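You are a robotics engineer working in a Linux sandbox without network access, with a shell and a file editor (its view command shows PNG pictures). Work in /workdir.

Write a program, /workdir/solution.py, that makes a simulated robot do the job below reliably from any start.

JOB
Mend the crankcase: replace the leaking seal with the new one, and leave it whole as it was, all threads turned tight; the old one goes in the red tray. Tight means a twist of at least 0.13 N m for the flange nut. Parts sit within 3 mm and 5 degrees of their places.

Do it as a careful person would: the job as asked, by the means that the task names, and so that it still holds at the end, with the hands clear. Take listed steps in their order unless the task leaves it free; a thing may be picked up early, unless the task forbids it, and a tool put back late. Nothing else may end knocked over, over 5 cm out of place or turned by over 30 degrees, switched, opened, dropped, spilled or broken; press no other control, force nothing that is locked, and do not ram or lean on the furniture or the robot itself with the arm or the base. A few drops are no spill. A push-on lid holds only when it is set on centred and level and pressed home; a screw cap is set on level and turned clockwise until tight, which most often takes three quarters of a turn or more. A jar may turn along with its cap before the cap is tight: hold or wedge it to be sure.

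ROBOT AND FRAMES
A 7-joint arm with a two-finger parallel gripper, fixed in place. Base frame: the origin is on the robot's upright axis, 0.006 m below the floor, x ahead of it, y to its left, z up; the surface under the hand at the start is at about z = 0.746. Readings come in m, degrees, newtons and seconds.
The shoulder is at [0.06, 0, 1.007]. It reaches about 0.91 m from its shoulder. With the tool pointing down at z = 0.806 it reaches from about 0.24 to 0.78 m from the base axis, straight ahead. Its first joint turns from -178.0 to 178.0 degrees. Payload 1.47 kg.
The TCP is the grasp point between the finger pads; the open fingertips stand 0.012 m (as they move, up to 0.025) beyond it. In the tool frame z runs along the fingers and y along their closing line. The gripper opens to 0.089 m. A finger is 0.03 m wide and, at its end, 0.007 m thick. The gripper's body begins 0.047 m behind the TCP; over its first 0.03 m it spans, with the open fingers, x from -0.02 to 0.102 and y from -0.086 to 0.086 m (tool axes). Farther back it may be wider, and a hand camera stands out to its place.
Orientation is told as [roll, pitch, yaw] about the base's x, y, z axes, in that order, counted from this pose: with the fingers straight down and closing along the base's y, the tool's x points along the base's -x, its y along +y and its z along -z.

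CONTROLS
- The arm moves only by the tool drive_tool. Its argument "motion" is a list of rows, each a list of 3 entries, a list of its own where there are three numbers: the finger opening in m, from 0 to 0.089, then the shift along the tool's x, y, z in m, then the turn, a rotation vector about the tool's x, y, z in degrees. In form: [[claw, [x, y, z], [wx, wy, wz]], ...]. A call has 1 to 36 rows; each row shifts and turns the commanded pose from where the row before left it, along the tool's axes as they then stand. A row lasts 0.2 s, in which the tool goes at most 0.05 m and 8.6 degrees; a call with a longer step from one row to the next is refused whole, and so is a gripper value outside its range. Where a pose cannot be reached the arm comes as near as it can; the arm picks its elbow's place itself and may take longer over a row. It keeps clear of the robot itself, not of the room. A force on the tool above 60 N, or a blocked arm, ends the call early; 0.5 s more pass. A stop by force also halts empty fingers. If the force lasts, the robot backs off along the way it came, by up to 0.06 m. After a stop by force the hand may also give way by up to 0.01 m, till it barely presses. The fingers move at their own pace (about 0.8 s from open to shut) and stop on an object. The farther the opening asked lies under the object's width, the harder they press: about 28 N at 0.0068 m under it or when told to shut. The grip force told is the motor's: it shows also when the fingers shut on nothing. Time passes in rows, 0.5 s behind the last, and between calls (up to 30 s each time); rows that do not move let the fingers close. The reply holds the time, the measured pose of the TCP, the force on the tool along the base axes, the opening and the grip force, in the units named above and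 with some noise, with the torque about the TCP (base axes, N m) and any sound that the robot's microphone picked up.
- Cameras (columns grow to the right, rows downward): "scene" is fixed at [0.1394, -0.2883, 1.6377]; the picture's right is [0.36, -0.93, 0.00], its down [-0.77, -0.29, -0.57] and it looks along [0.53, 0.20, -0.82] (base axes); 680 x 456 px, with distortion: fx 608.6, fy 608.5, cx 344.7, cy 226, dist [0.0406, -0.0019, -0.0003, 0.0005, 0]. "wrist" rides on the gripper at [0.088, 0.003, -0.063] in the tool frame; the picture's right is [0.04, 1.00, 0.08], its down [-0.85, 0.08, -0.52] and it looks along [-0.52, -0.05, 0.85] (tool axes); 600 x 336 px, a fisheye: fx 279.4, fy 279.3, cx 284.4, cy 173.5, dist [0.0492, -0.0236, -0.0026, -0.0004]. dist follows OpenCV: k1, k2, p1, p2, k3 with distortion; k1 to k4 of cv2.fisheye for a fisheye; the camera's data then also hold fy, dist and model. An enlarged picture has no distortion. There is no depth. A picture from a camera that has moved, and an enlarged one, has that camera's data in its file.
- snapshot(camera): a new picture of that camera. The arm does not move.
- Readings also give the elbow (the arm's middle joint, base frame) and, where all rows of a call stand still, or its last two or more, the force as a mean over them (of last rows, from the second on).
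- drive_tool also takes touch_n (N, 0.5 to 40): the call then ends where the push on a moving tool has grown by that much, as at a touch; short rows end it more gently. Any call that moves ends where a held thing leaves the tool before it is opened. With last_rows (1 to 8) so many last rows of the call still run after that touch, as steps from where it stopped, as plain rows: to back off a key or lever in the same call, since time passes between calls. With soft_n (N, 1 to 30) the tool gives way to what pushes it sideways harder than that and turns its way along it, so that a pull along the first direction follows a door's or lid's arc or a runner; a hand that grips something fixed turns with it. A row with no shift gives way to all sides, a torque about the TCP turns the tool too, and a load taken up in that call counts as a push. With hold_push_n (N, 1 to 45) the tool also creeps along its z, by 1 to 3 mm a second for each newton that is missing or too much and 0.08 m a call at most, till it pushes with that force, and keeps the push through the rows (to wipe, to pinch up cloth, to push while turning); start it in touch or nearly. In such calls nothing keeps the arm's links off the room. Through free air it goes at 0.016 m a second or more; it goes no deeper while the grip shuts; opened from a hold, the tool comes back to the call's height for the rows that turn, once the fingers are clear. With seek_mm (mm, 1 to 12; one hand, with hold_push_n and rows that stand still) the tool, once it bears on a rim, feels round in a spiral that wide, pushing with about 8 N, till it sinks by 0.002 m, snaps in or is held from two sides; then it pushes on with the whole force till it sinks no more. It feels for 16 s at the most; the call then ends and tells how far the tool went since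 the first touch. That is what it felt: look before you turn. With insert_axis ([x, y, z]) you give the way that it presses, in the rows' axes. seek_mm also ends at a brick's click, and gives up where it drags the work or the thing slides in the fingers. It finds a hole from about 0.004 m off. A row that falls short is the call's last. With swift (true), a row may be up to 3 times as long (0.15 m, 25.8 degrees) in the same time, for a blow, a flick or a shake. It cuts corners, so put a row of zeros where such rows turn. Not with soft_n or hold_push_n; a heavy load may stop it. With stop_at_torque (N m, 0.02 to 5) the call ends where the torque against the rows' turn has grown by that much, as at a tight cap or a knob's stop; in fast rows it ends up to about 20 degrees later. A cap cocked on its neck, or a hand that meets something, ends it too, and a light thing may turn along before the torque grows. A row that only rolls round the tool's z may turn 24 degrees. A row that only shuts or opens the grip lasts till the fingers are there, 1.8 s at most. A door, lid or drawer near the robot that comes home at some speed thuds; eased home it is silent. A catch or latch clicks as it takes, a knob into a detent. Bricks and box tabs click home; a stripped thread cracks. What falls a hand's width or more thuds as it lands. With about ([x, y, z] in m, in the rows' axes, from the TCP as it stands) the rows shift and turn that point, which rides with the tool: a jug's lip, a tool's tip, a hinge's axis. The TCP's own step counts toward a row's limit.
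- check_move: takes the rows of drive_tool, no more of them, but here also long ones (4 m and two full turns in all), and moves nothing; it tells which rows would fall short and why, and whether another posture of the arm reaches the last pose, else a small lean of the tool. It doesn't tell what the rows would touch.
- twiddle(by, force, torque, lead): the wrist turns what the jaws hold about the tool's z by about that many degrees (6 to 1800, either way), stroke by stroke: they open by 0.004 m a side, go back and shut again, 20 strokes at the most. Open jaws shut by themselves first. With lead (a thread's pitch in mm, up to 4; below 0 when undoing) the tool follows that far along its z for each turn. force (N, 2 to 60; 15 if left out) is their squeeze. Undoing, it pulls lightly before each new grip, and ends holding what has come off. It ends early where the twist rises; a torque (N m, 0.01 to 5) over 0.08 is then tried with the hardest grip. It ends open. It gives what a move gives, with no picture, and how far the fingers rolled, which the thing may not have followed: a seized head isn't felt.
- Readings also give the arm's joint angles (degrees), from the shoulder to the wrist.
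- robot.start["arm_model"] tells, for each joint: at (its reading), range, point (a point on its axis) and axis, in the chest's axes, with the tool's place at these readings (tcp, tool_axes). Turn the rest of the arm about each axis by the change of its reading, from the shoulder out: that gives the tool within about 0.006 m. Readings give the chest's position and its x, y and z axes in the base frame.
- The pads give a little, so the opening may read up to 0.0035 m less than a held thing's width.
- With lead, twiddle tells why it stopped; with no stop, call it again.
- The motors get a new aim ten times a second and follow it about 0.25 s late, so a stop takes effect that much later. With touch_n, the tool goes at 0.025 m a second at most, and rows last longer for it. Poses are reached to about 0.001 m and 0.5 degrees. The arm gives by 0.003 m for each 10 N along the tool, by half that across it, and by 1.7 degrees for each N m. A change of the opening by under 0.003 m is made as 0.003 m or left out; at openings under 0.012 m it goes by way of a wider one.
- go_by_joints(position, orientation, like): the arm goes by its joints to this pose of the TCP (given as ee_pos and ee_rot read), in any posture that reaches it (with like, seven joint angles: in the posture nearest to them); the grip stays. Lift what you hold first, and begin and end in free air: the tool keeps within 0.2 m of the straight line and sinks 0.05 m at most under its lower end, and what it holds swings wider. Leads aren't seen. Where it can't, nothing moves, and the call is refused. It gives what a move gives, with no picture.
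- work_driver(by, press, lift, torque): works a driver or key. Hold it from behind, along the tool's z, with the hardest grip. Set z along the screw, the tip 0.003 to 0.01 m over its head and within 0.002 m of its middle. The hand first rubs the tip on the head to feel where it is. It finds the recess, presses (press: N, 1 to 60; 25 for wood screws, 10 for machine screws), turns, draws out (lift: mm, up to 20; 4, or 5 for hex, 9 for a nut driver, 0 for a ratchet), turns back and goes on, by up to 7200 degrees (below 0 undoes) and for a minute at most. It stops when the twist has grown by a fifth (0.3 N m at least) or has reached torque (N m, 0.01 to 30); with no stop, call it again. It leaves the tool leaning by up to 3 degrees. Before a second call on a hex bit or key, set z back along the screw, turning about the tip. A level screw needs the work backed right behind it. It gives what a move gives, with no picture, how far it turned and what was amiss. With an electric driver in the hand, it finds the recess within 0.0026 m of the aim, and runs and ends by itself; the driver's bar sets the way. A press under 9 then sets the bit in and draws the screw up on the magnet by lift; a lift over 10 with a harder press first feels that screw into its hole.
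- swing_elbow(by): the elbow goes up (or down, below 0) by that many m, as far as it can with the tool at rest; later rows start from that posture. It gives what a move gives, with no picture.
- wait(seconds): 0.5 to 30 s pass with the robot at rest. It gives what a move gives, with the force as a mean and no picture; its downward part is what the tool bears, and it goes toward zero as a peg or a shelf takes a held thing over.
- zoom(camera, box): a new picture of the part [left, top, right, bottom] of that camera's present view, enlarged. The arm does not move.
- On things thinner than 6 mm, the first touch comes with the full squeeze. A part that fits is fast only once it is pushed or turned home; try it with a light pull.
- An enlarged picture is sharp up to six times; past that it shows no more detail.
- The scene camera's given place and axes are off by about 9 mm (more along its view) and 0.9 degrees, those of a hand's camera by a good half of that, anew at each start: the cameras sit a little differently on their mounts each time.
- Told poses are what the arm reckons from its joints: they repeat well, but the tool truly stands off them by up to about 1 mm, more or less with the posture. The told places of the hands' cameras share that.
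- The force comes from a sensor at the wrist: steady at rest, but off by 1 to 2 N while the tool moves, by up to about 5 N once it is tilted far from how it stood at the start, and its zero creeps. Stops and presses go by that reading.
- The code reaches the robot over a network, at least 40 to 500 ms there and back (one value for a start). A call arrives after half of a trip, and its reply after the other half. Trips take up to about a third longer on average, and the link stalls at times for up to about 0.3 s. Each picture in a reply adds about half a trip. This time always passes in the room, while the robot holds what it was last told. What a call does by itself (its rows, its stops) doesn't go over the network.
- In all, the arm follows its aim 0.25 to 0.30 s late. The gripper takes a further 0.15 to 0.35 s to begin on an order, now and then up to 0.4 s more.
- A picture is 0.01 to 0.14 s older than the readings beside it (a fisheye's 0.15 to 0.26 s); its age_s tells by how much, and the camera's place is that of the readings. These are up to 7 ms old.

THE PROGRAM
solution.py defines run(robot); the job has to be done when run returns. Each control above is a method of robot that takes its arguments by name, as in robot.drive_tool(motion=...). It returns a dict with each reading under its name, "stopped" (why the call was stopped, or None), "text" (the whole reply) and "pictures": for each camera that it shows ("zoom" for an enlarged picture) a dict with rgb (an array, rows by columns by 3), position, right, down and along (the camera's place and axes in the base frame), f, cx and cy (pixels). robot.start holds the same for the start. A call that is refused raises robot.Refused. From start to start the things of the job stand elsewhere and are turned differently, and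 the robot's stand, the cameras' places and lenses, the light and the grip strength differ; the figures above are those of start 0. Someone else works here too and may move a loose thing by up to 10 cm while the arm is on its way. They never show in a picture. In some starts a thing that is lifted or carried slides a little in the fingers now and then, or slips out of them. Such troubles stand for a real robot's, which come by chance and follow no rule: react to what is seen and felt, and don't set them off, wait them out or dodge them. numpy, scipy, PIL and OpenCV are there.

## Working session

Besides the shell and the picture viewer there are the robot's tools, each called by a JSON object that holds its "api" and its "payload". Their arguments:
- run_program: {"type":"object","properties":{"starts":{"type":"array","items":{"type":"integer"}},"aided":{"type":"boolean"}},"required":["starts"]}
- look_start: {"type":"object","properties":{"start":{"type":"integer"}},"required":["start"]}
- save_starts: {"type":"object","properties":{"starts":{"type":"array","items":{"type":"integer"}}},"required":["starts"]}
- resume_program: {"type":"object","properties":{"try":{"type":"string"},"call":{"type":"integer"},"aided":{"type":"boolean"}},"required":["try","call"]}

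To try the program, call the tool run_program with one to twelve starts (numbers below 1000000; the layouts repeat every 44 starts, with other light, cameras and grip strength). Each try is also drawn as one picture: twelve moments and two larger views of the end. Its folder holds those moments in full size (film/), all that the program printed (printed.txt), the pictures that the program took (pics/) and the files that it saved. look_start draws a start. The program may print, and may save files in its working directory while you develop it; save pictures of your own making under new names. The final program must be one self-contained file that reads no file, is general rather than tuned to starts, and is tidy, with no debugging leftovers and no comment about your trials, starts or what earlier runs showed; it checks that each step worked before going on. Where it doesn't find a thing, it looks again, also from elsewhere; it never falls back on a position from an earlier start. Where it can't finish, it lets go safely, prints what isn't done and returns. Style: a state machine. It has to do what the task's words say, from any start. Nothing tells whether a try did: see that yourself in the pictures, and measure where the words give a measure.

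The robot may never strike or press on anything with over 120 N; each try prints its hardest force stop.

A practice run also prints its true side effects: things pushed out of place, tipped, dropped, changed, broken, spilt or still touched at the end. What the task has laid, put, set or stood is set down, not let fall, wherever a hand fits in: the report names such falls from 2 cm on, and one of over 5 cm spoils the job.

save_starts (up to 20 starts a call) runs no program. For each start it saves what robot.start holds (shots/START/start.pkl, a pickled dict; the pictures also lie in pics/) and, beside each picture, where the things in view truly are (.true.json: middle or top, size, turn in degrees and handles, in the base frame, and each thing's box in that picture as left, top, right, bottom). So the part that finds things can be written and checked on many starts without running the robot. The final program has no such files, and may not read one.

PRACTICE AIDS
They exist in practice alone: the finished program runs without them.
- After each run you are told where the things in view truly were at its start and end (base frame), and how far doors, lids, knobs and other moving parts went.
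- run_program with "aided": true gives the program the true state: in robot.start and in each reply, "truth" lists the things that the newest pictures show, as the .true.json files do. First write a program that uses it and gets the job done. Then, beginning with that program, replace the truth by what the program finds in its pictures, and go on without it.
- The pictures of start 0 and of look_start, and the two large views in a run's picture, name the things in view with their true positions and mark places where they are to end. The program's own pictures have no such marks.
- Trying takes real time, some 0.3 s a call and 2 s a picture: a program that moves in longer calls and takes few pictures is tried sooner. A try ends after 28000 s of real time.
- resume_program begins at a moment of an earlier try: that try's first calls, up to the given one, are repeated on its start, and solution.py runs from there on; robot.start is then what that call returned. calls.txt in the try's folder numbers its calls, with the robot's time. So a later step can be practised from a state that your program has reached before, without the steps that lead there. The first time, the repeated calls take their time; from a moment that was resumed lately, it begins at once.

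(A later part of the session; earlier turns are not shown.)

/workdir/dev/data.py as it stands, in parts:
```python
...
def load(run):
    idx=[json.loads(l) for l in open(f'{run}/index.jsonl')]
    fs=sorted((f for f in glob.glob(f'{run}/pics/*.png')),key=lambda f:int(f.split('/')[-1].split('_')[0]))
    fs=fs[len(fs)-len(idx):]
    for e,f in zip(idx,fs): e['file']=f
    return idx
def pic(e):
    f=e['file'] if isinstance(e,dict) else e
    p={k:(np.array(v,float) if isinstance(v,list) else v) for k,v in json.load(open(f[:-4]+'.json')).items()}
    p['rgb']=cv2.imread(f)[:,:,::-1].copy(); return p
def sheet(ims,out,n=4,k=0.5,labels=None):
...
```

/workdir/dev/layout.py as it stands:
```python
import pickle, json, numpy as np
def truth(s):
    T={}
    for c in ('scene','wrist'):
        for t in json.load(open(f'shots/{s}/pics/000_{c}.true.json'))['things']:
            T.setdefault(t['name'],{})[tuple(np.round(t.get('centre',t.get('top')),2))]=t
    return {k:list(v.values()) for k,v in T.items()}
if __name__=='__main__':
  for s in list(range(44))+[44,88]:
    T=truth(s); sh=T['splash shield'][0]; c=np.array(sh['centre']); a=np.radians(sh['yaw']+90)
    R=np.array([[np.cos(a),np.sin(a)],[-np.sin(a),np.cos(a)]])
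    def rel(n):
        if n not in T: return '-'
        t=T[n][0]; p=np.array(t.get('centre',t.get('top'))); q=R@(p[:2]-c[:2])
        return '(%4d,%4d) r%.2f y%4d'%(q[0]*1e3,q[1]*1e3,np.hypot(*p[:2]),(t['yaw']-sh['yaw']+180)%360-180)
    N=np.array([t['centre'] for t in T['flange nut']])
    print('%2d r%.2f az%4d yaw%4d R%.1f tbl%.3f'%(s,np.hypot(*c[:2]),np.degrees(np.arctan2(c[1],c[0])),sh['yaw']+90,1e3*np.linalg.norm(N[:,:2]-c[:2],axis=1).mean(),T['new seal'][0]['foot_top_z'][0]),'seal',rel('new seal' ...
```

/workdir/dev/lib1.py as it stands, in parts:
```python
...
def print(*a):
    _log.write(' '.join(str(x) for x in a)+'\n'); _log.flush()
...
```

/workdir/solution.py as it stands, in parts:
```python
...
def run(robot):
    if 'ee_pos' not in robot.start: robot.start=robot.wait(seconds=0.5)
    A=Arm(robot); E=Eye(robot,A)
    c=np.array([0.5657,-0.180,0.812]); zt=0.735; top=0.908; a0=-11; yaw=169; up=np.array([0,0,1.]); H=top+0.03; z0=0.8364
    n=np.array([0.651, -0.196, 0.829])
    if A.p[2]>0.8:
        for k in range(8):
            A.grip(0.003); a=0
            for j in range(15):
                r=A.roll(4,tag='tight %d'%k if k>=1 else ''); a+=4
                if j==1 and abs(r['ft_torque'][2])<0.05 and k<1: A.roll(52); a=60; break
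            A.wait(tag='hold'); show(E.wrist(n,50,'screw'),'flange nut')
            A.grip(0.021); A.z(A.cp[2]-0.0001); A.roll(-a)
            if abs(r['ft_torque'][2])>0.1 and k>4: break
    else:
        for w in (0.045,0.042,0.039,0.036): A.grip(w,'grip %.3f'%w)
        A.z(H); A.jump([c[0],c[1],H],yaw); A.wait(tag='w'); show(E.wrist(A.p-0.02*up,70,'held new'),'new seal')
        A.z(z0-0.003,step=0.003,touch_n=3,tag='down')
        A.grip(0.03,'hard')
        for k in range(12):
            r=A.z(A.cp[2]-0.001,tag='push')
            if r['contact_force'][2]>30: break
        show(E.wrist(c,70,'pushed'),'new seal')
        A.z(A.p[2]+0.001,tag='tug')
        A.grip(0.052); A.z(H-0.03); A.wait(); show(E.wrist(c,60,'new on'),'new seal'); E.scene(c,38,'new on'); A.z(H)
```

```bash
cd /workdir; d=$(ls -dt runs/*|head -1); echo $d; python3 - $d <<'E'
import sys,re
for l in open(sys.argv[1]+'/log.txt'):
    m=re.match(r'(.*) t [\d.]+ \[.*, (.*)\] \[.*, (.*)\] F \[.*, (.*)\] T \[.*, (.*)\] w (\S+) (\S+) j7 \S+ (.*)',l)
    if m and m[1]!='hold': print('%s/%.1f%s'%(m[5],float(m[6])*1e3,m[8] if m[8]!='[]' else ''),end=' ')
    else: print('\n',l[:130].strip())
E
```

```text
runs/014_start1

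 hold t 819.2 [0.6509, -0.1971, 0.8513] [0.3, 0.1, 138.8] F [2.4, -1.5, 0.7] T [-0.14, 0.03, 0.01] w 0.0124 22.9 j7 18.9 ['mean for

 truth flange nut [([0.651, -0.196, 0.83], 109.0, 0), ([0.382, -0.246, 0.74], 140.0, 0)]
0.01/12.4 0.01/12.4 -0.01/12.4 0.01/12.4 0.01/12.4 0.01/12.4 -0.01/12.4 0.01/12.4 0.01/12.4 0.01/12.4 0.02/12.4 0.01/12.4 0.01/12.4 0.01/12.4 0.02/12.4 
 hold t 837.7 [0.6509, -0.1968, 0.8517] [0.3, 0.2, 139.0] F [0.0, -2.5, 0.7] T [-0.11, 0.01, 0.01] w 0.0124 22.9 j7 18.7 ['mean for

 truth flange nut [([0.651, -0.196, 0.83], 49.0, 0), ([0.382, -0.246, 0.74], 140.0, 0)]
0.01/12.4 0.01/12.4 0.0/12.4 0.02/12.4 0.01/12.4 0.02/12.4 0.01/12.4 0.02/12.4 0.02/12.4 0.02/12.4 0.01/12.4 0.01/12.4 0.01/12.4 0.02/12.4 0.02/12.4 
 hold t 855.8 [0.6509, -0.1972, 0.8514] [0.2, 0.1, 138.9] F [1.2, -2.3, 0.8] T [-0.06, 0.01, 0.02] w 0.0124 22.9 j7 18.7 ['mean for

 truth flange nut [([0.651, -0.196, 0.829], -11.0, 0), ([0.382, -0.246, 0.74], 140.0, 0)]
0.04/12.4 0.11/12.4 0.15/12.4 0.21/12.4 0.25/12.8 0.22/13.1 0.2/13.7 0.21/13.7 0.22/14.0 0.19/14.0 0.18/14.0 0.13/14.0 0.12/14.0 0.07/14.0 0.05/13.7 
 hold t 874.5 [0.6508, -0.1972, 0.852] [0.3, 0.1, 139.2] F [-0.2, -2.5, 0.7] T [-0.12, 0.09, 0.05] w 0.0137 25.7 j7 18.5 ['mean for

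 truth flange nut [([0.651, -0.196, 0.829], -26.0, 0), ([0.382, -0.246, 0.74], 140.0, 0)]
0.02/13.1 0.0/13.1 -0.02/12.8 0.15/12.4 0.24/12.8 0.27/13.1 0.25/13.7 0.23/13.7 0.2/14.0 0.21/14.0 0.18/14.0 0.13/14.0 0.13/14.0 0.07/14.0 0.05/13.7 
 hold t 893.1 [0.6509, -0.197, 0.8519] [0.2, 0.2, 139.0] F [-0.8, -2.4, 1.0] T [-0.08, 0.07, 0.05] w 0.0137 26.2 j7 18.7 ['mean for

 truth flange nut [([0.651, -0.196, 0.829], -27.0, 0), ([0.382, -0.246, 0.74], 140.0, 0)]
0.05/13.7 -0.01/13.1 -0.03/12.8 0.02/12.4 0.18/12.8 0.24/13.1 0.22/13.1 0.21/13.7 0.23/14.0 0.2/14.0 0.19/14.0 0.17/14.0 0.13/14.0 0.1/14.0 0.04/13.7 
 hold t 911.5 [0.6509, -0.197, 0.851] [0.0, 0.0, 139.0] F [-0.3, -2.6, 0.5] T [-0.03, 0.04, 0.01] w 0.0137 25.7 j7 18.4 ['mean forc

 truth flange nut [([0.651, -0.196, 0.829], -28.0, 0), ([0.382, -0.246, 0.74], 140.0, 0)]
0.04/13.7 0.03/13.1 -0.02/12.8 0.0/12.4 0.23/12.4 0.25/12.8 0.26/13.1 0.2/13.7 0.22/13.7 0.18/14.0 0.07/14.0 0.17/14.0 0.13/14.0 0.11/14.0 0.06/14.0 
 hold t 930.0 [0.6506, -0.1969, 0.8513] [0.2, 0.1, 139.1] F [-0.4, -2.3, 0.6] T [-0.11, 0.05, 0.06] w 0.014 25.8 j7 18.5 ['mean for

 truth flange nut [([0.651, -0.196, 0.829], -29.0, 0), ([0.382, -0.246, 0.74], 140.0, 0)]
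0.05/13.7 0.02/13.1 -0.01/12.8 -0.03/12.4 0.17/12.4 0.25/12.8 0.25/13.1 0.2/13.7 0.21/13.7 0.21/14.0 0.17/14.0 0.16/14.0 0.13/14.0 0.08/14.0 0.07/14.0 
 hold t 948.2 [0.6505, -0.197, 0.8516] [-0.1, 0.3, 139.1] F [-0.5, -2.8, 0.6] T [-0.15, -0.03, 0.01] w 0.014 25.4 j7 18.4 ['mean fo

 truth flange nut [([0.651, -0.196, 0.829], -30.0, 0), ([0.382, -0.246, 0.74], 140.0, 0)]
```

{"api": "resume_program", "payload": {"try": "runs/013_start1", "call": 243, "aided": true}}

```text
start 1: the program ran to its end; ended at 626 s after 32 calls; force stops 0; side effects: none; picture: runs/015_start1/film.png
truly, at the start (base frame, m): splash shield middle [0.566, -0.18, 0.812], turned -101.0 degrees; three-legged pump middle [0.587, -0.184, 0.857], turned -101.0 degrees; steel spacer middle [0.651, -0.196, 0.82], turned -101.0 degrees; steel spacer middle [0.537, -0.098, 0.82], turned -101.0 degrees; steel spacer middle [0.509, -0.246, 0.82], turned -101.0 degrees; new seal middle [0.714, -0.316, 0.741], turned -168.0 degrees; flange nut middle [0.651, -0.196, 0.829], turned -101.0 degrees; flange nut middle [0.537, -0.098, 0.829], turned -101.0 degrees; flange nut middle [0.509, -0.246, 0.829], turned -101.0 degrees; red tray top [0.681, 0.024, 0.739], turned -97.0 degrees; peg board middle [0.499, 0.055, 0.742], turned -124.0 degrees
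truly, at the end (base frame, m): splash shield middle [0.384, -0.063, 0.746], turned -101.0 degrees; three-legged pump middle [0.458, -0.495, 0.786], turned -101.0 degrees; steel spacer middle [0.34, -0.136, 0.738], turned -101.0 degrees; steel spacer middle [0.332, -0.185, 0.738], turned 139.0 degrees; new seal middle [0.565, -0.18, 0.815], turned -167.0 degrees; flange nut middle [0.399, -0.148, 0.74], turned 19.0 degrees; flange nut middle [0.39, -0.197, 0.74], turned -102.0 degrees; leaking seal middle [0.682, 0.025, 0.745], turned 169.0 degrees; red tray top [0.681, 0.024, 0.739], turned -97.0 degrees; red tray middle [0.681, 0.024, 0.745], turned -97.0 degrees; peg board middle [0.499, 0.055, 0.742], turned -124.0 degrees; engine flywheel middle [0.774, -0.484, 0.755], turned -138.0 degrees
```

```bash
cd /workdir; d=$(ls -dt runs/*|head -1); echo $d; sed -E 's/ T \[[^]]*\]//; s/j7 [-0-9.]+//; s/: the force on.*//; s/\] \[[^]]*\] F/] F/' $d/log.txt | cut -c1-160; python3 dev/data.py 4 0.6 'new|push' $d
```

```text
runs/015_start1
grip 0.045 t 597.1 [0.558, -0.3807, 0.7641] F [0.4, 0.0, 0.4] w 0.0452 0.0  ['mean force: [0.21, -0.01, 0.28]']
grip 0.042 t 598.5 [0.558, -0.3807, 0.7641] F [0.2, -0.2, 0.4] w 0.0425 0.0  ['mean force: [0.22, 0.02, 0.29]']
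grip 0.039 t 599.9 [0.5579, -0.3809, 0.7643] F [0.3, -0.4, 0.5] w 0.0396 0.2  ['mean force: [0.13, -0.22, 0.42]']
grip 0.036 t 601.2 [0.5582, -0.3807, 0.7647] F [0.1, -0.2, 0.9] w 0.0367 4.3  ['mean force: [0.09, -0.21, 0.69]']
w t 605.6 [0.566, -0.1798, 0.9379] F [0.3, 0.1, -0.1] w 0.0367 2.8  ['mean force: [0.21, 0.05, -0.03]']
   truth new seal [([0.565, -0.18, 0.915], -167.0, 0)]
down t 609.7 [0.5658, -0.1803, 0.8914] F [0.4, 0.2, 0.0] w 0.038 5.1  ['stopped in row 17
hard t 611.0 [0.5658, -0.1803, 0.8915] F [0.2, 0.0, 0.1] w 0.0383 22.3  ['mean force: [0.23, 0.06, 0.02]']
push t 611.8 [0.5659, -0.1803, 0.8916] F [0.2, 0.0, 0.0] w 0.0383 22.2  []
push t 612.6 [0.5661, -0.18, 0.8904] F [0.1, -0.2, -0.1] w 0.0383 22.5  []
push t 613.4 [0.5657, -0.1802, 0.8894] F [0.2, 0.0, -0.1] w 0.0383 22.5  []
push t 614.3 [0.5657, -0.1801, 0.8881] F [0.3, 0.1, 0.2] w 0.0383 22.7  []
push t 615.1 [0.5658, -0.1801, 0.8869] F [0.3, -0.1, 0.1] w 0.0383 22.6  []
push t 615.9 [0.5658, -0.18, 0.886] F [0.3, 0.0, 0.0] w 0.0383 22.0  []
push t 616.7 [0.5658, -0.18, 0.8848] F [0.3, -0.2, 0.0] w 0.0383 22.2  []
push t 617.6 [0.5657, -0.1802, 0.8839] F [0.0, -0.2, 0.1] w 0.0383 22.2  []
push t 618.4 [0.5658, -0.1801, 0.8827] F [0.2, 0.2, 0.1] w 0.0383 21.8  []
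push t 619.2 [0.5658, -0.1801, 0.8826] F [0.2, 0.0, 0.2] w 0.0383 22.5  []
push t 620.0 [0.566, -0.1799, 0.8808] F [0.2, 0.0, 0.1] w 0.0383 22.1  []
push t 620.9 [0.566, -0.1803, 0.8794] F [0.2, 0.1, 0.1] w 0.0383 22.0  []
   truth new seal [([0.566, -0.18, 0.857], -167.0, 2)]
tug t 621.8 [0.5658, -0.1803, 0.8813] F [0.2, 0.1, 0.1] w 0.0383 22.3  []
   truth new seal [([0.565, -0.18, 0.815], -167.0, 0)]
```

View /workdir/view/m.png

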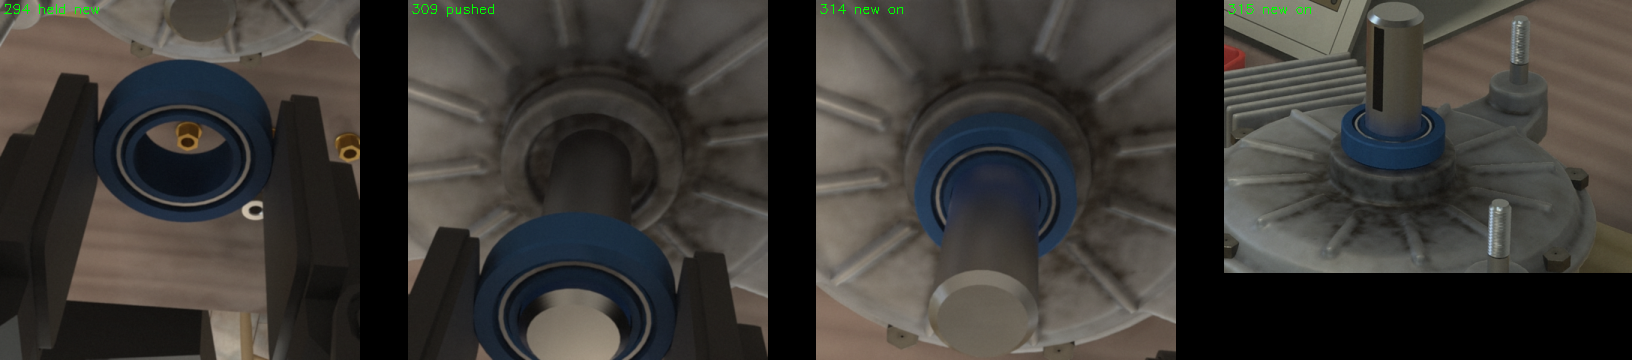

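```bash
cd /workdir && sed -i "s/        A.grip(0.03,'hard')/        A.z(z0+0.008,step=0.003,touch_n=5,tag='down'); A.grip(0.03,'hard'); A.z(z0+0.004,tag='down')/; s/for k in range(12):/for k in range(22):/" solution.py
```

```text
(no output)
```

{"api": "resume_program", "payload": {"try": "runs/013_start1", "call": 243, "aided": true}}

```text
start 1: the program ran to its end; ended at 641 s after 44 calls; force stops 0; side effects: none; picture: runs/016_start1/film.png
truly, at the start (base frame, m): splash shield middle [0.566, -0.18, 0.812], turned -101.0 degrees; three-legged pump middle [0.587, -0.184, 0.857], turned -101.0 degrees; steel spacer middle [0.651, -0.196, 0.82], turned -101.0 degrees; steel spacer middle [0.537, -0.098, 0.82], turned -101.0 degrees; steel spacer middle [0.509, -0.246, 0.82], turned -101.0 degrees; new seal middle [0.714, -0.316, 0.741], turned -168.0 degrees; flange nut middle [0.651, -0.196, 0.829], turned -101.0 degrees; flange nut middle [0.537, -0.098, 0.829], turned -101.0 degrees; flange nut middle [0.509, -0.246, 0.829], turned -101.0 degrees; red tray top [0.681, 0.024, 0.739], turned -97.0 degrees; peg board middle [0.499, 0.055, 0.742], turned -124.0 degrees
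truly, at the end (base frame, m): splash shield middle [0.384, -0.063, 0.746], turned -101.0 degrees; three-legged pump middle [0.458, -0.495, 0.786], turned -101.0 degrees; steel spacer middle [0.34, -0.136, 0.738], turned -101.0 degrees; steel spacer middle [0.332, -0.185, 0.738], turned 139.0 degrees; new seal middle [0.566, -0.18, 0.814], turned -167.0 degrees; flange nut middle [0.399, -0.148, 0.74], turned 19.0 degrees; flange nut middle [0.39, -0.197, 0.74], turned -102.0 degrees; leaking seal middle [0.682, 0.025, 0.745], turned 169.0 degrees; red tray top [0.681, 0.024, 0.739], turned -97.0 degrees; red tray middle [0.681, 0.024, 0.745], turned -97.0 degrees; peg board middle [0.499, 0.055, 0.742], turned -124.0 degrees; engine flywheel middle [0.774, -0.484, 0.755], turned -138.0 degrees
```

```bash
cd /workdir; d=$(ls -dt runs/*|head -1); echo $d; sed -E 's/ T \[[^]]*\]//; s/j7 [-0-9.]+//; s/: the force on.*//; s/\] \[[^]]*\] F/] F/' $d/log.txt | cut -c1-160 | tail -n +7; python3 dev/data.py 4 0.6 'new|push' $d
```

```text
runs/016_start1
down t 610.4 [0.5654, -0.1797, 0.8944] F [0.3, 0.2, -0.1] w 0.038 5.0  ['stopped in row 17
down t 615.3 [0.5655, -0.1799, 0.8456] F [0.6, -0.1, -0.4] w 0.0383 6.8  []
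hard t 616.3 [0.5655, -0.1799, 0.8461] F [0.1, 0.2, 0.1] w 0.0383 26.6  ['mean force: [0.22, 0.17, 0.07]']
down t 617.1 [0.5657, -0.18, 0.8418] F [0.2, 0.1, 0.2] w 0.0383 26.1  []
push t 617.9 [0.5656, -0.1799, 0.8407] F [0.4, -0.1, -0.1] w 0.0383 26.4  []
push t 618.8 [0.5655, -0.1797, 0.8395] F [0.2, 0.1, 0.1] w 0.0383 25.6  []
push t 619.6 [0.5658, -0.1797, 0.8387] F [0.4, 0.2, 0.8] w 0.0383 26.4  []
push t 620.4 [0.5659, -0.1798, 0.8386] F [0.1, 0.2, 1.9] w 0.0383 26.0  []
push t 621.2 [0.566, -0.1798, 0.8385] F [-0.7, 0.4, 4.3] w 0.0383 26.0  []
push t 622.1 [0.566, -0.1798, 0.8384] F [-1.8, 0.8, 6.2] w 0.0383 26.1  []
push t 622.9 [0.566, -0.1798, 0.8384] F [-1.7, 0.8, 6.2] w 0.0383 26.1  []
push t 623.7 [0.5661, -0.1799, 0.8382] F [-2.4, 1.1, 7.5] w 0.0383 26.6  []
push t 624.5 [0.5661, -0.1797, 0.8382] F [-3.3, 1.5, 9.7] w 0.0383 26.2  []
push t 625.4 [0.5661, -0.1797, 0.8381] F [-4.7, 1.8, 11.5] w 0.0383 26.4  []
push t 626.2 [0.5661, -0.1802, 0.837] F [-6.0, 1.4, 12.2] w 0.0383 26.2  ['heard: snap']
push t 627.0 [0.566, -0.1803, 0.837] F [-5.9, 2.2, 13.4] w 0.0383 26.3  []
push t 627.8 [0.566, -0.1803, 0.837] F [-6.7, 2.3, 15.3] w 0.0383 26.3  []
push t 628.7 [0.566, -0.1803, 0.837] F [-7.6, 2.7, 17.0] w 0.0383 26.1  []
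push t 629.5 [0.566, -0.1803, 0.837] F [-8.8, 3.0, 18.8] w 0.0383 26.2  []
push t 630.3 [0.566, -0.1802, 0.837] F [-9.6, 3.2, 20.5] w 0.0383 26.4  []
push t 631.1 [0.566, -0.1802, 0.837] F [-10.2, 3.4, 22.4] w 0.0383 26.2  []
push t 632.0 [0.566, -0.1802, 0.837] F [-11.3, 3.7, 24.2] w 0.0383 26.2  []
push t 632.8 [0.566, -0.1802, 0.837] F [-12.1, 3.8, 25.7] w 0.0383 26.6  []
push t 633.6 [0.566, -0.1802, 0.8369] F [-13.1, 4.3, 27.6] w 0.0383 26.8  []
push t 634.4 [0.5662, -0.1802, 0.8365] F [-13.3, 4.3, 28.1] w 0.0383 26.3  []
push t 635.2 [0.5661, -0.1802, 0.8361] F [-13.0, 4.4, 28.2] w 0.0383 26.5  []
   truth new seal [([0.566, -0.18, 0.814], -167.0, 0)]
tug t 636.2 [0.5661, -0.1802, 0.836] F [5.2, -2.5, -5.5] w 0.0383 26.2  []
   truth new seal [([0.566, -0.18, 0.814], -167.0, 0)]
```

View /workdir/view/m.png

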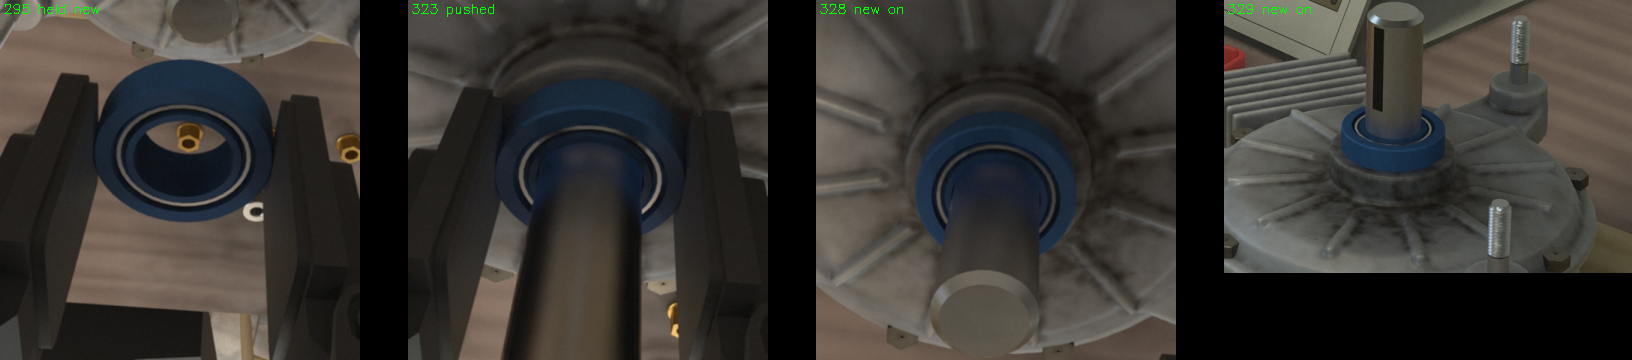

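```bash
cd /workdir
mkdir -p src && cat > src/10_geometry.py <<'E'
# ---------------------------------------------------------------- geometry

MM = 0.001
UP = np.array([0.0, 0.0, 1.0])
FINGERS_DOWN = np.diag([-1.0, 1.0, -1.0])


def wrap(angle, period=360.0):
    return (angle + period / 2) % period - period / 2


def heading(angle):
    return np.array([np.cos(np.radians(angle)), np.sin(np.radians(angle)), 0.0])


def bearing(vector):
    return float(np.degrees(np.arctan2(vector[1], vector[0])))


def flat_distance(a, b):
    return float(np.hypot(a[0] - b[0], a[1] - b[1]))


def at_height(point, z):
    return np.array([point[0], point[1], z])


def turn(vector):
    """Rotation matrix of a rotation vector in degrees."""
    return Rotation.from_rotvec(vector, degrees=True).as_matrix()


def turn_vector(matrix):
    return Rotation.from_matrix(matrix).as_rotvec(degrees=True)


def hand_axes(side, lean=0.0):
    """Tool axes with the camera toward the bearing `side` and the fingers leaning that way."""
    return turn(heading(side - 90) * lean) @ turn(UP * (side + 180)) @ FINGERS_DOWN


class Pose:
    """A place `p` and axes `R`."""

    def __init__(self, p, R=None):
        self.p = np.array(p, float)
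        self.R = np.eye(3) if R is None else R

    def __matmul__(self, other):
        return Pose(self.p + self.R @ other.p, self.R @ other.R)

    def inverse(self):
        return Pose(-self.R.T @ self.p, self.R.T)

    def outer(self, points):
        return np.asarray(points) @ self.R.T + self.p

    def inner(self, points):
        return (np.asarray(points) - self.p) @ self.R

    def shifted(self, shift):
        return Pose(self.p + shift, self.R)

    def at(self, z):
        return Pose(at_height(self.p, z), self.R)

    def nudged(self, step, axes=np.eye(3)):
        """Shifted by step[:3] (mm) and turned on the spot by step[3:] (degrees), in `axes`."""
        return Pose(self.p + axes @ step[:3] * MM, turn(axes @ step[3:]) @ self.R)

    @property
    def yaw(self):
        return bearing(self.R[:, 0])

    @property
    def tilt(self):
        return float(np.degrees(np.arccos(np.clip(self.R[2, 2], -1, 1))))


def upright(point, yaw=0.0):
    return Pose(point, turn(UP * yaw))


E
cat > src/00_head.py <<'E'
"""Replace the crankcase's leaking seal and build the crankcase up again."""
import cv2
import numpy as np
from scipy import ndimage
from scipy.optimize import least_squares
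from scipy.spatial.transform import Rotation

E
cat > src/30_view.py <<'E'
# ---------------------------------------------------------------- pictures

def sample(image, pixels):
    """Bilinear values of `image` at an array of pixels, zero outside."""
    flat = np.clip(pixels.reshape(-1, 2), -9, 9999).astype(np.float32)
    padded = np.resize(flat, (-(-len(flat) // 512), 512, 2))
    values = cv2.remap(image, padded, None, cv2.INTER_LINEAR)
    return values.reshape(-1, *image.shape[2:])[:len(flat)].reshape(pixels.shape[:-1] + image.shape[2:])


def told_pose(picture):
    axes = np.column_stack([picture["right"], picture["down"], picture["along"]])
    return Pose(picture["position"], Rotation.from_matrix(axes).as_matrix())


class View:
    """A picture, the pose of its camera and, for the hand's camera, the hand that is in the way."""

    def __init__(self, picture, pose=None, tool=None, width=None):
        self.picture = picture
        self.rgb = picture["rgb"]
        self.pose = pose or told_pose(picture)
        self.tool, self.width = tool, width
        self.cache = {}

    def project(self, points):
        lens = self.picture
        x, y, z = np.moveaxis(self.pose.inner(points), -1, 0)
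        if lens.get("model") == "fisheye":
            radius = np.hypot(x, y) + 1e-9
            angle = np.minimum(np.arctan2(radius, z), 1.5)
            gain = angle * np.polyval([*lens["dist"][::-1], 1], angle ** 2) / radius
        else:
            gain = 1 / np.maximum(z, 1e-3)
            if lens.get("dist") is not None:
                square = np.minimum((x * x + y * y) * gain ** 2, 1.0)
                gain = gain * (1 + lens["dist"][0] * square + lens["dist"][1] * square ** 2)
        return np.stack([lens["cx"] + lens["f"] * gain * x,
                         lens["cy"] + lens.get("fy", lens["f"]) * gain * y], -1)

    def pixels_per_mm(self, point):
        beside = np.asarray(point) + self.pose.R[:, 0] * MM
        return float(np.linalg.norm(self.project(beside) - self.project(point)))

    def shows(self, points, margin=3):
        """Which points lie in the picture and are not behind a finger."""
        pixels = self.project(points)
        height, width = self.rgb.shape[:2]
        rays = self.pose.inner(points)
        shown = ((pixels > margin) & (pixels < [width - 1 - margin, height - 1 - margin])).all(-1)
        shown &= rays[..., 2] > 0.52 * np.linalg.norm(rays, axis=-1)
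        if self.tool is not None:
            eye = self.tool.inner(self.pose.p)
            rays = self.tool.inner(points) - eye + 1e-9
            for low, high in finger_boxes(self.width):
                a, b = (low - eye) / rays, (high - eye) / rays
                enter, leave = np.minimum(a, b).max(-1), np.maximum(a, b).min(-1)
                shown &= (enter > leave) | (enter > 1)
        return shown

    def channels(self, blur):
        """Log brightness, yellow against blue, and green against purple."""
        if ("channels", blur) not in self.cache:
            smooth = cv2.GaussianBlur(self.rgb.astype(np.float32), (0, 0), blur)
            r, g, b = np.moveaxis(np.log(smooth + 12), -1, 0)
            self.cache["channels", blur] = np.stack([(r + g + b) / 3, r - b, g - (r + b) / 2], -1)
        return self.cache["channels", blur]

    def gradients(self, blur):
        if ("gradients", blur) not in self.cache:
            image = self.channels(blur)
            self.cache["gradients", blur] = tuple(cv2.Sobel(image, -1, *way, scale=1 / 8)
                                                  for way in ((1, 0), (0, 1)))
        return self.cache["gradients", blur]

    def grain(self, blur):
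        """The direction of edges as (cos, sin) of the doubled angle, of length 1 at a clear edge."""
        if ("grain", blur) not in self.cache:
            fine = max(1.0, 0.6 * blur)
            gx, gy = self.gradients(fine)
            xx, yy, xy = (cv2.GaussianBlur(v.sum(-1), (0, 0), blur) for v in (gx * gx, gy * gy, gx * gy))
            self.cache["grain", blur] = np.stack([xx - yy, 2 * xy], -1) / (
                xx + yy + (FAINT_EDGE / np.hypot(fine, blur)) ** 2)[..., None]
        return self.cache["grain", blur]


# ---------------------------------------------------------------- outlines and their fitting

FAINT_EDGE = 0.03


class Outline:
    """Points on a part's edges, their tangents, and the way each must face the camera to be seen."""

    def __init__(self, curves, posts=()):
        self.points, self.tangents, self.facing = (np.concatenate(part) for part in zip(*curves))
        self.posts = np.array(posts, float).reshape(-1, 5)

    def scaled(self, scale):
        return Outline([(self.points * scale, self.tangents, self.facing)], self.posts * scale)

    def exposed(self, eye):
        """Which points the part itself leaves free toward `eye`; posts are (x, y, radius, low, high)."""
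        rays = eye - self.points
        free = (rays * self.facing).sum(-1) > 0.1 * np.linalg.norm(rays, axis=-1)
        for x, y, radius, low, high in self.posts:
            span = np.sort(np.clip((np.array([[low], [high]]) - self.points[:, 2]) / rays[:, 2], 0, 1), 0)
            offset = self.points[:, :2] - [x, y]
            nearest = np.clip(-(offset * rays[:, :2]).sum(-1) / (rays[:, :2] ** 2).sum(-1), *span)
            miss = np.linalg.norm(offset + nearest[:, None] * rays[:, :2], axis=-1)
            free &= (miss > radius) | (span[1] < 1e-3)
        return free


def ring(radius, z, rim="top", centre=(0, 0), arc=(0, 360), count=48):
    """A level circle, sizes in mm. A "top" rim shows from above, a "side" rim on its near half."""
    angles = np.radians(np.linspace(*arc, count, endpoint=False))
    outward = np.column_stack([np.cos(angles), np.sin(angles), 0 * angles])
    facing = {"top": 0 * outward + UP, "bottom": 0 * outward - UP, "side": outward}[rim]
    return (outward * radius + [*centre, z]) * MM, np.cross(UP, outward), facing


def line(a, b, count=10, facing=UP):
    a, b = np.array(a, float), np.array(b, float)
    steps = np.linspace(0.12, 0.88, count)[:, None]
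    return ((a + steps * (b - a)) * MM, np.tile((b - a) / np.linalg.norm(b - a), (count, 1)),
            np.tile(facing, (count, 1)))


def polygon(corners, count=10):
    return [line(a, b, count) for a, b in zip(corners, [*corners[1:], corners[0]])]


def image_normals(view, points, tangents):
    pixels = view.project(points)
    along = view.project(points + 1e-4 * tangents) - pixels
    along /= np.linalg.norm(along, axis=-1, keepdims=True) + 1e-12
    return pixels, np.stack([-along[..., 1], along[..., 0]], -1)


def agreement(view, outline, pose, blur, shifts=np.zeros((1, 3))):
    """How well the picture's edges run along the outline (-1 to 1), for each shift of the pose."""
    exposed = outline.exposed(pose.inner(view.pose.p))
    points = pose.outer(outline.points[exposed]) + shifts[:, None]
    pixels, normals = image_normals(view, points, outline.tangents[exposed] @ pose.R.T)
    nx, ny = normals[..., 0], normals[..., 1]
    grain = sample(view.grain(blur), pixels)
    shown = view.shows(points)
    total = ((grain[..., 0] * (nx * nx - ny * ny) + grain[..., 1] * 2 * nx * ny) * shown).sum(-1)
    return total / np.maximum(shown.sum(-1), 0.6 * exposed.sum() + 1)


def grid(reach, step, axes=((1, 0, 0), (0, 1, 0))):
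    count = int(np.ceil(reach / step))
    steps = np.mgrid[-count:count + 1, -count:count + 1].reshape(2, -1).T * step
    return steps[np.hypot(*steps.T) <= reach + step / 2] @ np.array(axes, float)


def search(view, outline, poses, reach, step, axes=((1, 0, 0), (0, 1, 0))):
    """The best of `poses`, each shifted over a disc in the plane of `axes`."""
    blur = round(max(1.0, 0.6 * step / MM * view.pixels_per_mm(poses[0].p)), 1)
    shifts = grid(reach, step, axes)
    scores = np.array([agreement(view, outline, pose, blur, shifts) for pose in poses])
    which, where = np.unravel_index(scores.argmax(), scores.shape)
    return poses[which].shifted(shifts[where])


class Edges:
    """The picture's edges next to an outline at a pose, looked for within `reach` pixels."""

    def __init__(self, view, outline, pose, reach):
        points = pose.outer(outline.points)
        chosen = np.flatnonzero(outline.exposed(pose.inner(view.pose.p)) & view.shows(points, reach + 2))
        self.points, self.pixels, self.normals = np.zeros((0, 3)), np.zeros((0, 2)), np.zeros((0, 2))
        if not len(chosen):
            return
        pixels, normals = image_normals(view, points[chosen], outline.tangents[chosen] @ pose.R.T)
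        offsets = np.arange(-reach - 0.25, reach + 0.3, 0.25)
        probes = pixels[:, None] + offsets[:, None] * normals[:, None]
        gx, gy = (sample(image, probes) for image in view.gradients(1.5))
        strength = np.linalg.norm(gx * normals[:, :1, None] + gy * normals[:, 1:, None], axis=-1)
        strength = ndimage.gaussian_filter1d(strength, 2.0, axis=1, mode="nearest")
        inner = strength[:, 1:-1]
        peaks = inner * (inner >= strength[:, :-2]) * (inner > strength[:, 2:])
        best = (np.sqrt(peaks) * np.exp(-0.5 * (offsets[1:-1] / reach) ** 2)).argmax(1)
        weight = np.minimum(1, peaks[np.arange(len(best)), best] / FAINT_EDGE)
        self.points = outline.points[chosen]
        self.pixels = pixels + offsets[1:-1][best, None] * normals
        self.normals = normals * weight[:, None]

    def misses(self, view, pose, scale=1.0):
        return ((view.project(pose.outer(self.points * scale)) - self.pixels) * self.normals).sum(-1)


def refine(views, outline, pose, slack, axes=np.eye(3), reaches=(8, 5, 3)):
    """Fit the pose to the edges. `slack`: how far each of its six values may be off (mm, degrees)."""
    slack = np.array(slack, float)
    start, values = pose, np.zeros(6)
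    for reach in reaches:
        edges = [Edges(view, outline, pose, reach) for view in views]

        def misses(values):
            trial = start.nudged(values * slack, axes)
            return np.concatenate([e.misses(view, trial) for e, view in zip(edges, views)] + [values])

        values = least_squares(misses, values, loss="soft_l1", f_scale=reach / 5, max_nfev=15).x
        pose = start.nudged(values * slack, axes)
    return pose


E
cat > src/20_sizes.py <<'E'
# ---------------------------------------------------------------- the hand's shape

def tip_reach(width):
    """How far the fingertips stand beyond the TCP at this opening."""
    return float(np.interp(width / MM, [0, 12, 20, 35, 50, 70, 89],
                           [23.4, 24.2, 24.4, 23.7, 21.9, 17.7, 11.5])) * MM


def finger_boxes(width):
    """Boxes in the tool frame round both fingers and their links."""
    tip, half = tip_reach(width), width / 2
    for side in (-1, 1):
        for depth, thickness, front, back in ((16, 8, -0.5, 42), (11, 16, 7, 42), (17, 50, 36, 90)):
            near, far = sorted([side * (half + 0.3 * MM), side * (half + thickness * MM)])
            yield (np.array([-depth * MM, near, tip - back * MM]),
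                   np.array([depth * MM, far, tip - front * MM]))


E
cat > dev/off.py <<'E'
import sys,glob; sys.path.insert(0,'/workdir/dev')
from data import *
for _f in sorted(glob.glob('/workdir/src/*.py')): exec(compile(open(_f).read(),_f,'exec'))
def toolpose(e): return Pose(e['p'],Rotation.from_euler('xyz',e['rot'],degrees=True).as_matrix()@FINGERS_DOWN)
def draw(v,items,k=1,crop=None):
    im=cv2.resize(v.rgb,None,fx=k,fy=k,interpolation=cv2.INTER_CUBIC)
    im=np.clip(im*(110/max(40,im.mean())),0,255).astype(np.uint8)
    for o,p in items:
        X=p.outer(o.points); m=o.exposed(p.inner(v.pose.p))&v.shows(X)
        for u in (v.project(X[m])+0.5)*k-0.5: cv2.circle(im,tuple(int(round(a*8)) for a in u),8,(0,255,0),-1,cv2.LINE_AA,3)
    if crop:
        c=(v.project(items[0][1].outer(items[0][0].points)).mean(0)*k); im=cv2.getRectSubPix(im,(crop,crop),(float(round(c[0])),float(round(c[1]))))
    return im
E
cat > dev/regress.py <<'E'
import sys; sys.path.insert(0,'dev')
from layout import *
rows=[]
for s in range(44):
    T=truth(s); c=np.array(T['splash shield'][0]['centre']); N=np.array([t['centre'] for t in T['flange nut']+T['steel spacer']])
    sc=np.linalg.norm(N[:,:2]-N[:3,:2].mean(0),axis=1).mean()/0.0885
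    if len(N)!=6: print(s,len(N)); continue
    zt=T['new seal'][0]['foot_top_z'][0]
    a=np.sort((np.degrees(np.arctan2(*(N[:3,:2]-c[:2]).T[::-1]))-T['splash shield'][0]['yaw']-90+60)%360-60)
    rows.append([(z-zt)/sc*1e3 for n in ('flange nut','steel spacer','three-legged pump','splash shield','new seal') for z in T[n][0]['foot_top_z']]+list(a)+list((N[:3,:2].mean(0)-c[:2])*1e3)+[T[n][0]['size'][0]/sc*1e3 for n in ('flange nut','steel spacer','splash shield','new seal')]+[(t['yaw']-T['splash shield'][0]['yaw']) for t in T['flange nut']])
rows=np.array(rows); print(np.round(rows.mean(0),1)); print(np.round(rows.std(0),1))
E
python3 dev/regress.py
cat > dev/cal1.py <<'E'
from off import *
from layout import truth
def nut(af=12.7,bore=4.3,fl=8.15,fh=1.5,h=10.6):
    return Outline(polygon([heading(a)*af/np.sqrt(3)+UP*h for a in range(0,360,60)])+[ring(bore,h),ring(fl,fh,'side')])
for run,st in (('runs/009_start1',1),('runs/009_start8',8)):
    idx=load(run); es=[e for e in idx if e['tag'].startswith('cal')]
    T=truth(st); N=[np.array(t['centre'])+[0,0,0] for t in T['flange nut']]; a0=T['splash shield'][0]['yaw']+90
    ms=[toolpose(e).inverse()@told_pose(pic(e)) for e in es]
    told=Pose(np.mean([m.p for m in ms],0),Rotation.from_matrix([m.R for m in ms]).mean().as_matrix()); print(told.p,np.std([m.p for m in ms],0))
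    views=[]; poses=[]; O=nut()
    for e in es:
        p=pic(e); v=View(p,None,told_pose(p)@told.inverse(),e['w']); i=int(e['tag'][3]); v.i=i
        g=N[i]-UP*0.0053
        q=search(v,O,[upright(g,a) for a in range(0,60,10)],0.014,0.0005)
        q=refine([v],O,q,[3,3,3,0,0,10]); views.append(v); poses.append(q)
        print(i,np.round((q.p-g)*1e3,1),round(wrap(q.yaw-a0,60),1),agreement(v,O,q,1.5).round(2))
    edges=[Edges(v,O,q,3) for v,q in zip(views,poses)]
    def unpack(x):
        return told.nudged(x[:6]),[upright(N[i]-UP*0.0053+x[6+3*i:9+3*i]*MM,a0+x[15+i]) for i in range(3)]
    def res(x):
        m,P=unpack(x); out=[]
        for k,(v,e,q) in enumerate(zip(views,edges,poses)):
            v.pose=v.tool.shifted(x[19+3*k:22+3*k]*MM)@m
            p=P[v.i]; p=upright(p.p,q.yaw+wrap(p.yaw-q.yaw,60))
            out.append(e.misses(v,p,1+x[18]/100)*0.3)
        return np.concatenate(out+[x[:3]/4,x[3:6]/0.4,x[19:]/0.2])
    r=least_squares(res,np.zeros(19+3*len(views)),loss='soft_l1'); x=r.x; res(x)
    print('mount',x[:6].round(2),'nuts',x[6:18].round(2),'scale',x[18]); print('sd',np.sqrt(np.diag(np.linalg.inv(r.jac.T@r.jac)))[:19].round(2)); print(x[19:].reshape(-1,3).T.round(2))
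    m,P=unpack(x)
    if st==8: sheet([draw(v,[(O.scaled(1+x[18]/100),P[v.i])],2,520) for v in views[3:6]+views[8:10]+views[12:13]],'view/m.png',3,0.9)
E
time python3 dev/cal1.py
```

```text
[ 9.120e+01  1.019e+02  8.370e+01  9.120e+01  7.300e+01  1.769e+02
  6.730e+01  9.130e+01  0.000e+00  1.350e+01  1.000e-01  1.201e+02
  2.401e+02 -1.000e-01 -0.000e+00  1.650e+01  1.930e+01  5.500e+01
  3.950e+01  0.000e+00  0.000e+00  0.000e+00]
[0.4 0.3 0.4 0.4 0.5 0.5 0.3 0.4 0.  0.3 0.4 0.3 0.3 0.3 0.3 0.2 0.3 0.3
 0.2 0.  0.  0. ]
[ 0.08582815 -0.00030627 -0.0629465 ] [0.0001141  0.00015945 0.00013268]
0 [  2.5   6.5 -16.3] -1.5 [0.91]
0 [ -8.1   0.7 -17.4] 0.9 [0.92]
0 [ -0.5  -8.1 -16. ] 0.6 [0.92]
0 [  2.4   4.9 -10.6] -0.4 [0.88]
0 [ -7.9   1.5 -12.1] -0.3 [0.9]
0 [ -1.   -8.1 -11.5] 0.3 [0.9]
1 [ -9.7  -3.7 -22. ] -0.5 [0.89]
1 [  7.   -5.9 -18.9] 0.7 [0.86]
1 [ -7.2  -2.1 -11.2] 0.0 [0.91]
1 [  5.3  -5.4 -11.5] -0.3 [0.9]
2 [  6.7   2.8 -15.7] 1.7 [0.9]
2 [ -6.9   5.8 -18.1] 2.6 [0.95]
2 [  6.8   2.3 -11.5] 2.5 [0.94]
2 [-4.8  4.1 -9.6] 2.0 [0.87]
mount [ 3.19  1.04 -0.14  0.3   0.04 -0.02] nuts [-0.34 -0.67 -5.57 -0.03 -0.18 -5.21 -0.41  0.19 -5.15  0.13  0.02  2.23] scale -4.646039195658932
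sd [0.86 0.66 3.99 0.08 0.15 0.4  0.1  0.11 4.03 0.15 0.14 4.03 0.12 0.14
 4.04 0.89 1.06 1.08 0.58]
[[-0.17 -0.07  0.04  0.07  0.04  0.06  0.17 -0.3  -0.01  0.05  0.01 -0.01
   0.05 -0.05]
 [-0.06  0.03 -0.01  0.28 -0.29  0.04  0.2   0.01 -0.07 -0.09 -0.08 -0.08
  -0.03  0.41]
 [-0.04  0.05 -0.    0.08 -0.05 -0.04  0.01 -0.02 -0.02  0.03 -0.02  0.01
   0.    0.  ]]
[ 0.09338193 -0.00302269 -0.06085769] [1.64650493e-04 1.43057057e-04 8.05264615e-05]
0 [ 7.1 -5.8  3. ] -1.6 [0.92]
0 [1.5 6.1 0.1] -0.8 [0.84]
0 [-8.7  1.   5.1] 0.6 [0.93]
0 [ 7.1 -4.9  1.2] -0.3 [0.93]
0 [1.4 5.9 0.5] 0.3 [0.94]
0 [-7.9 -1.4  0.3] -0.3 [0.93]
1 [-1.6  7.4  1.7] 0.0 [0.9]
1 [-6.1 -6.4  1.9] 0.1 [0.9]
1 [-1.9  6.9  1.5] -0.2 [0.94]
1 [-6.3 -6.4  1.6] 0.3 [0.93]
2 [ 0.8 -9.4  3.1] 3.2 [0.94]
2 [5.8 4.3 2. ] 2.8 [0.96]
2 [ 1.1 -9.1  1.8] 2.7 [0.94]
2 [4.8 4.5 0.8] 2.6 [0.94]
mount [-4.11  6.88 -0.21 -0.07  0.09 -0.05] nuts [-0.18 -1.55  1.69 -0.04 -0.89  1.57 -0.54 -1.18  1.8  -0.22  0.2   2.86] scale -0.25323053970015436
sd [0.71 0.67 3.97 0.07 0.13 0.4  0.1  0.11 4.01 0.14 0.14 4.01 0.15 0.12
 4.01 0.8  0.94 0.93 0.51]
[[-0.06  0.05  0.02 -0.08  0.15 -0.06 -0.17 -0.05  0.08  0.12  0.05 -0.28
   0.03  0.09]
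 [ 0.    0.06 -0.13 -0.13  0.16  0.03 -0.27 -0.01  0.06  0.14 -0.01  0.05
  -0.02 -0.02]
 [-0.03 -0.01 -0.03 -0.06  0.03  0.12  0.07 -0.03 -0.06  0.02 -0.02  0.06
  -0.06  0.02]]
real	0m39.427s
user	0m39.208s
sys	0m1.705s
```

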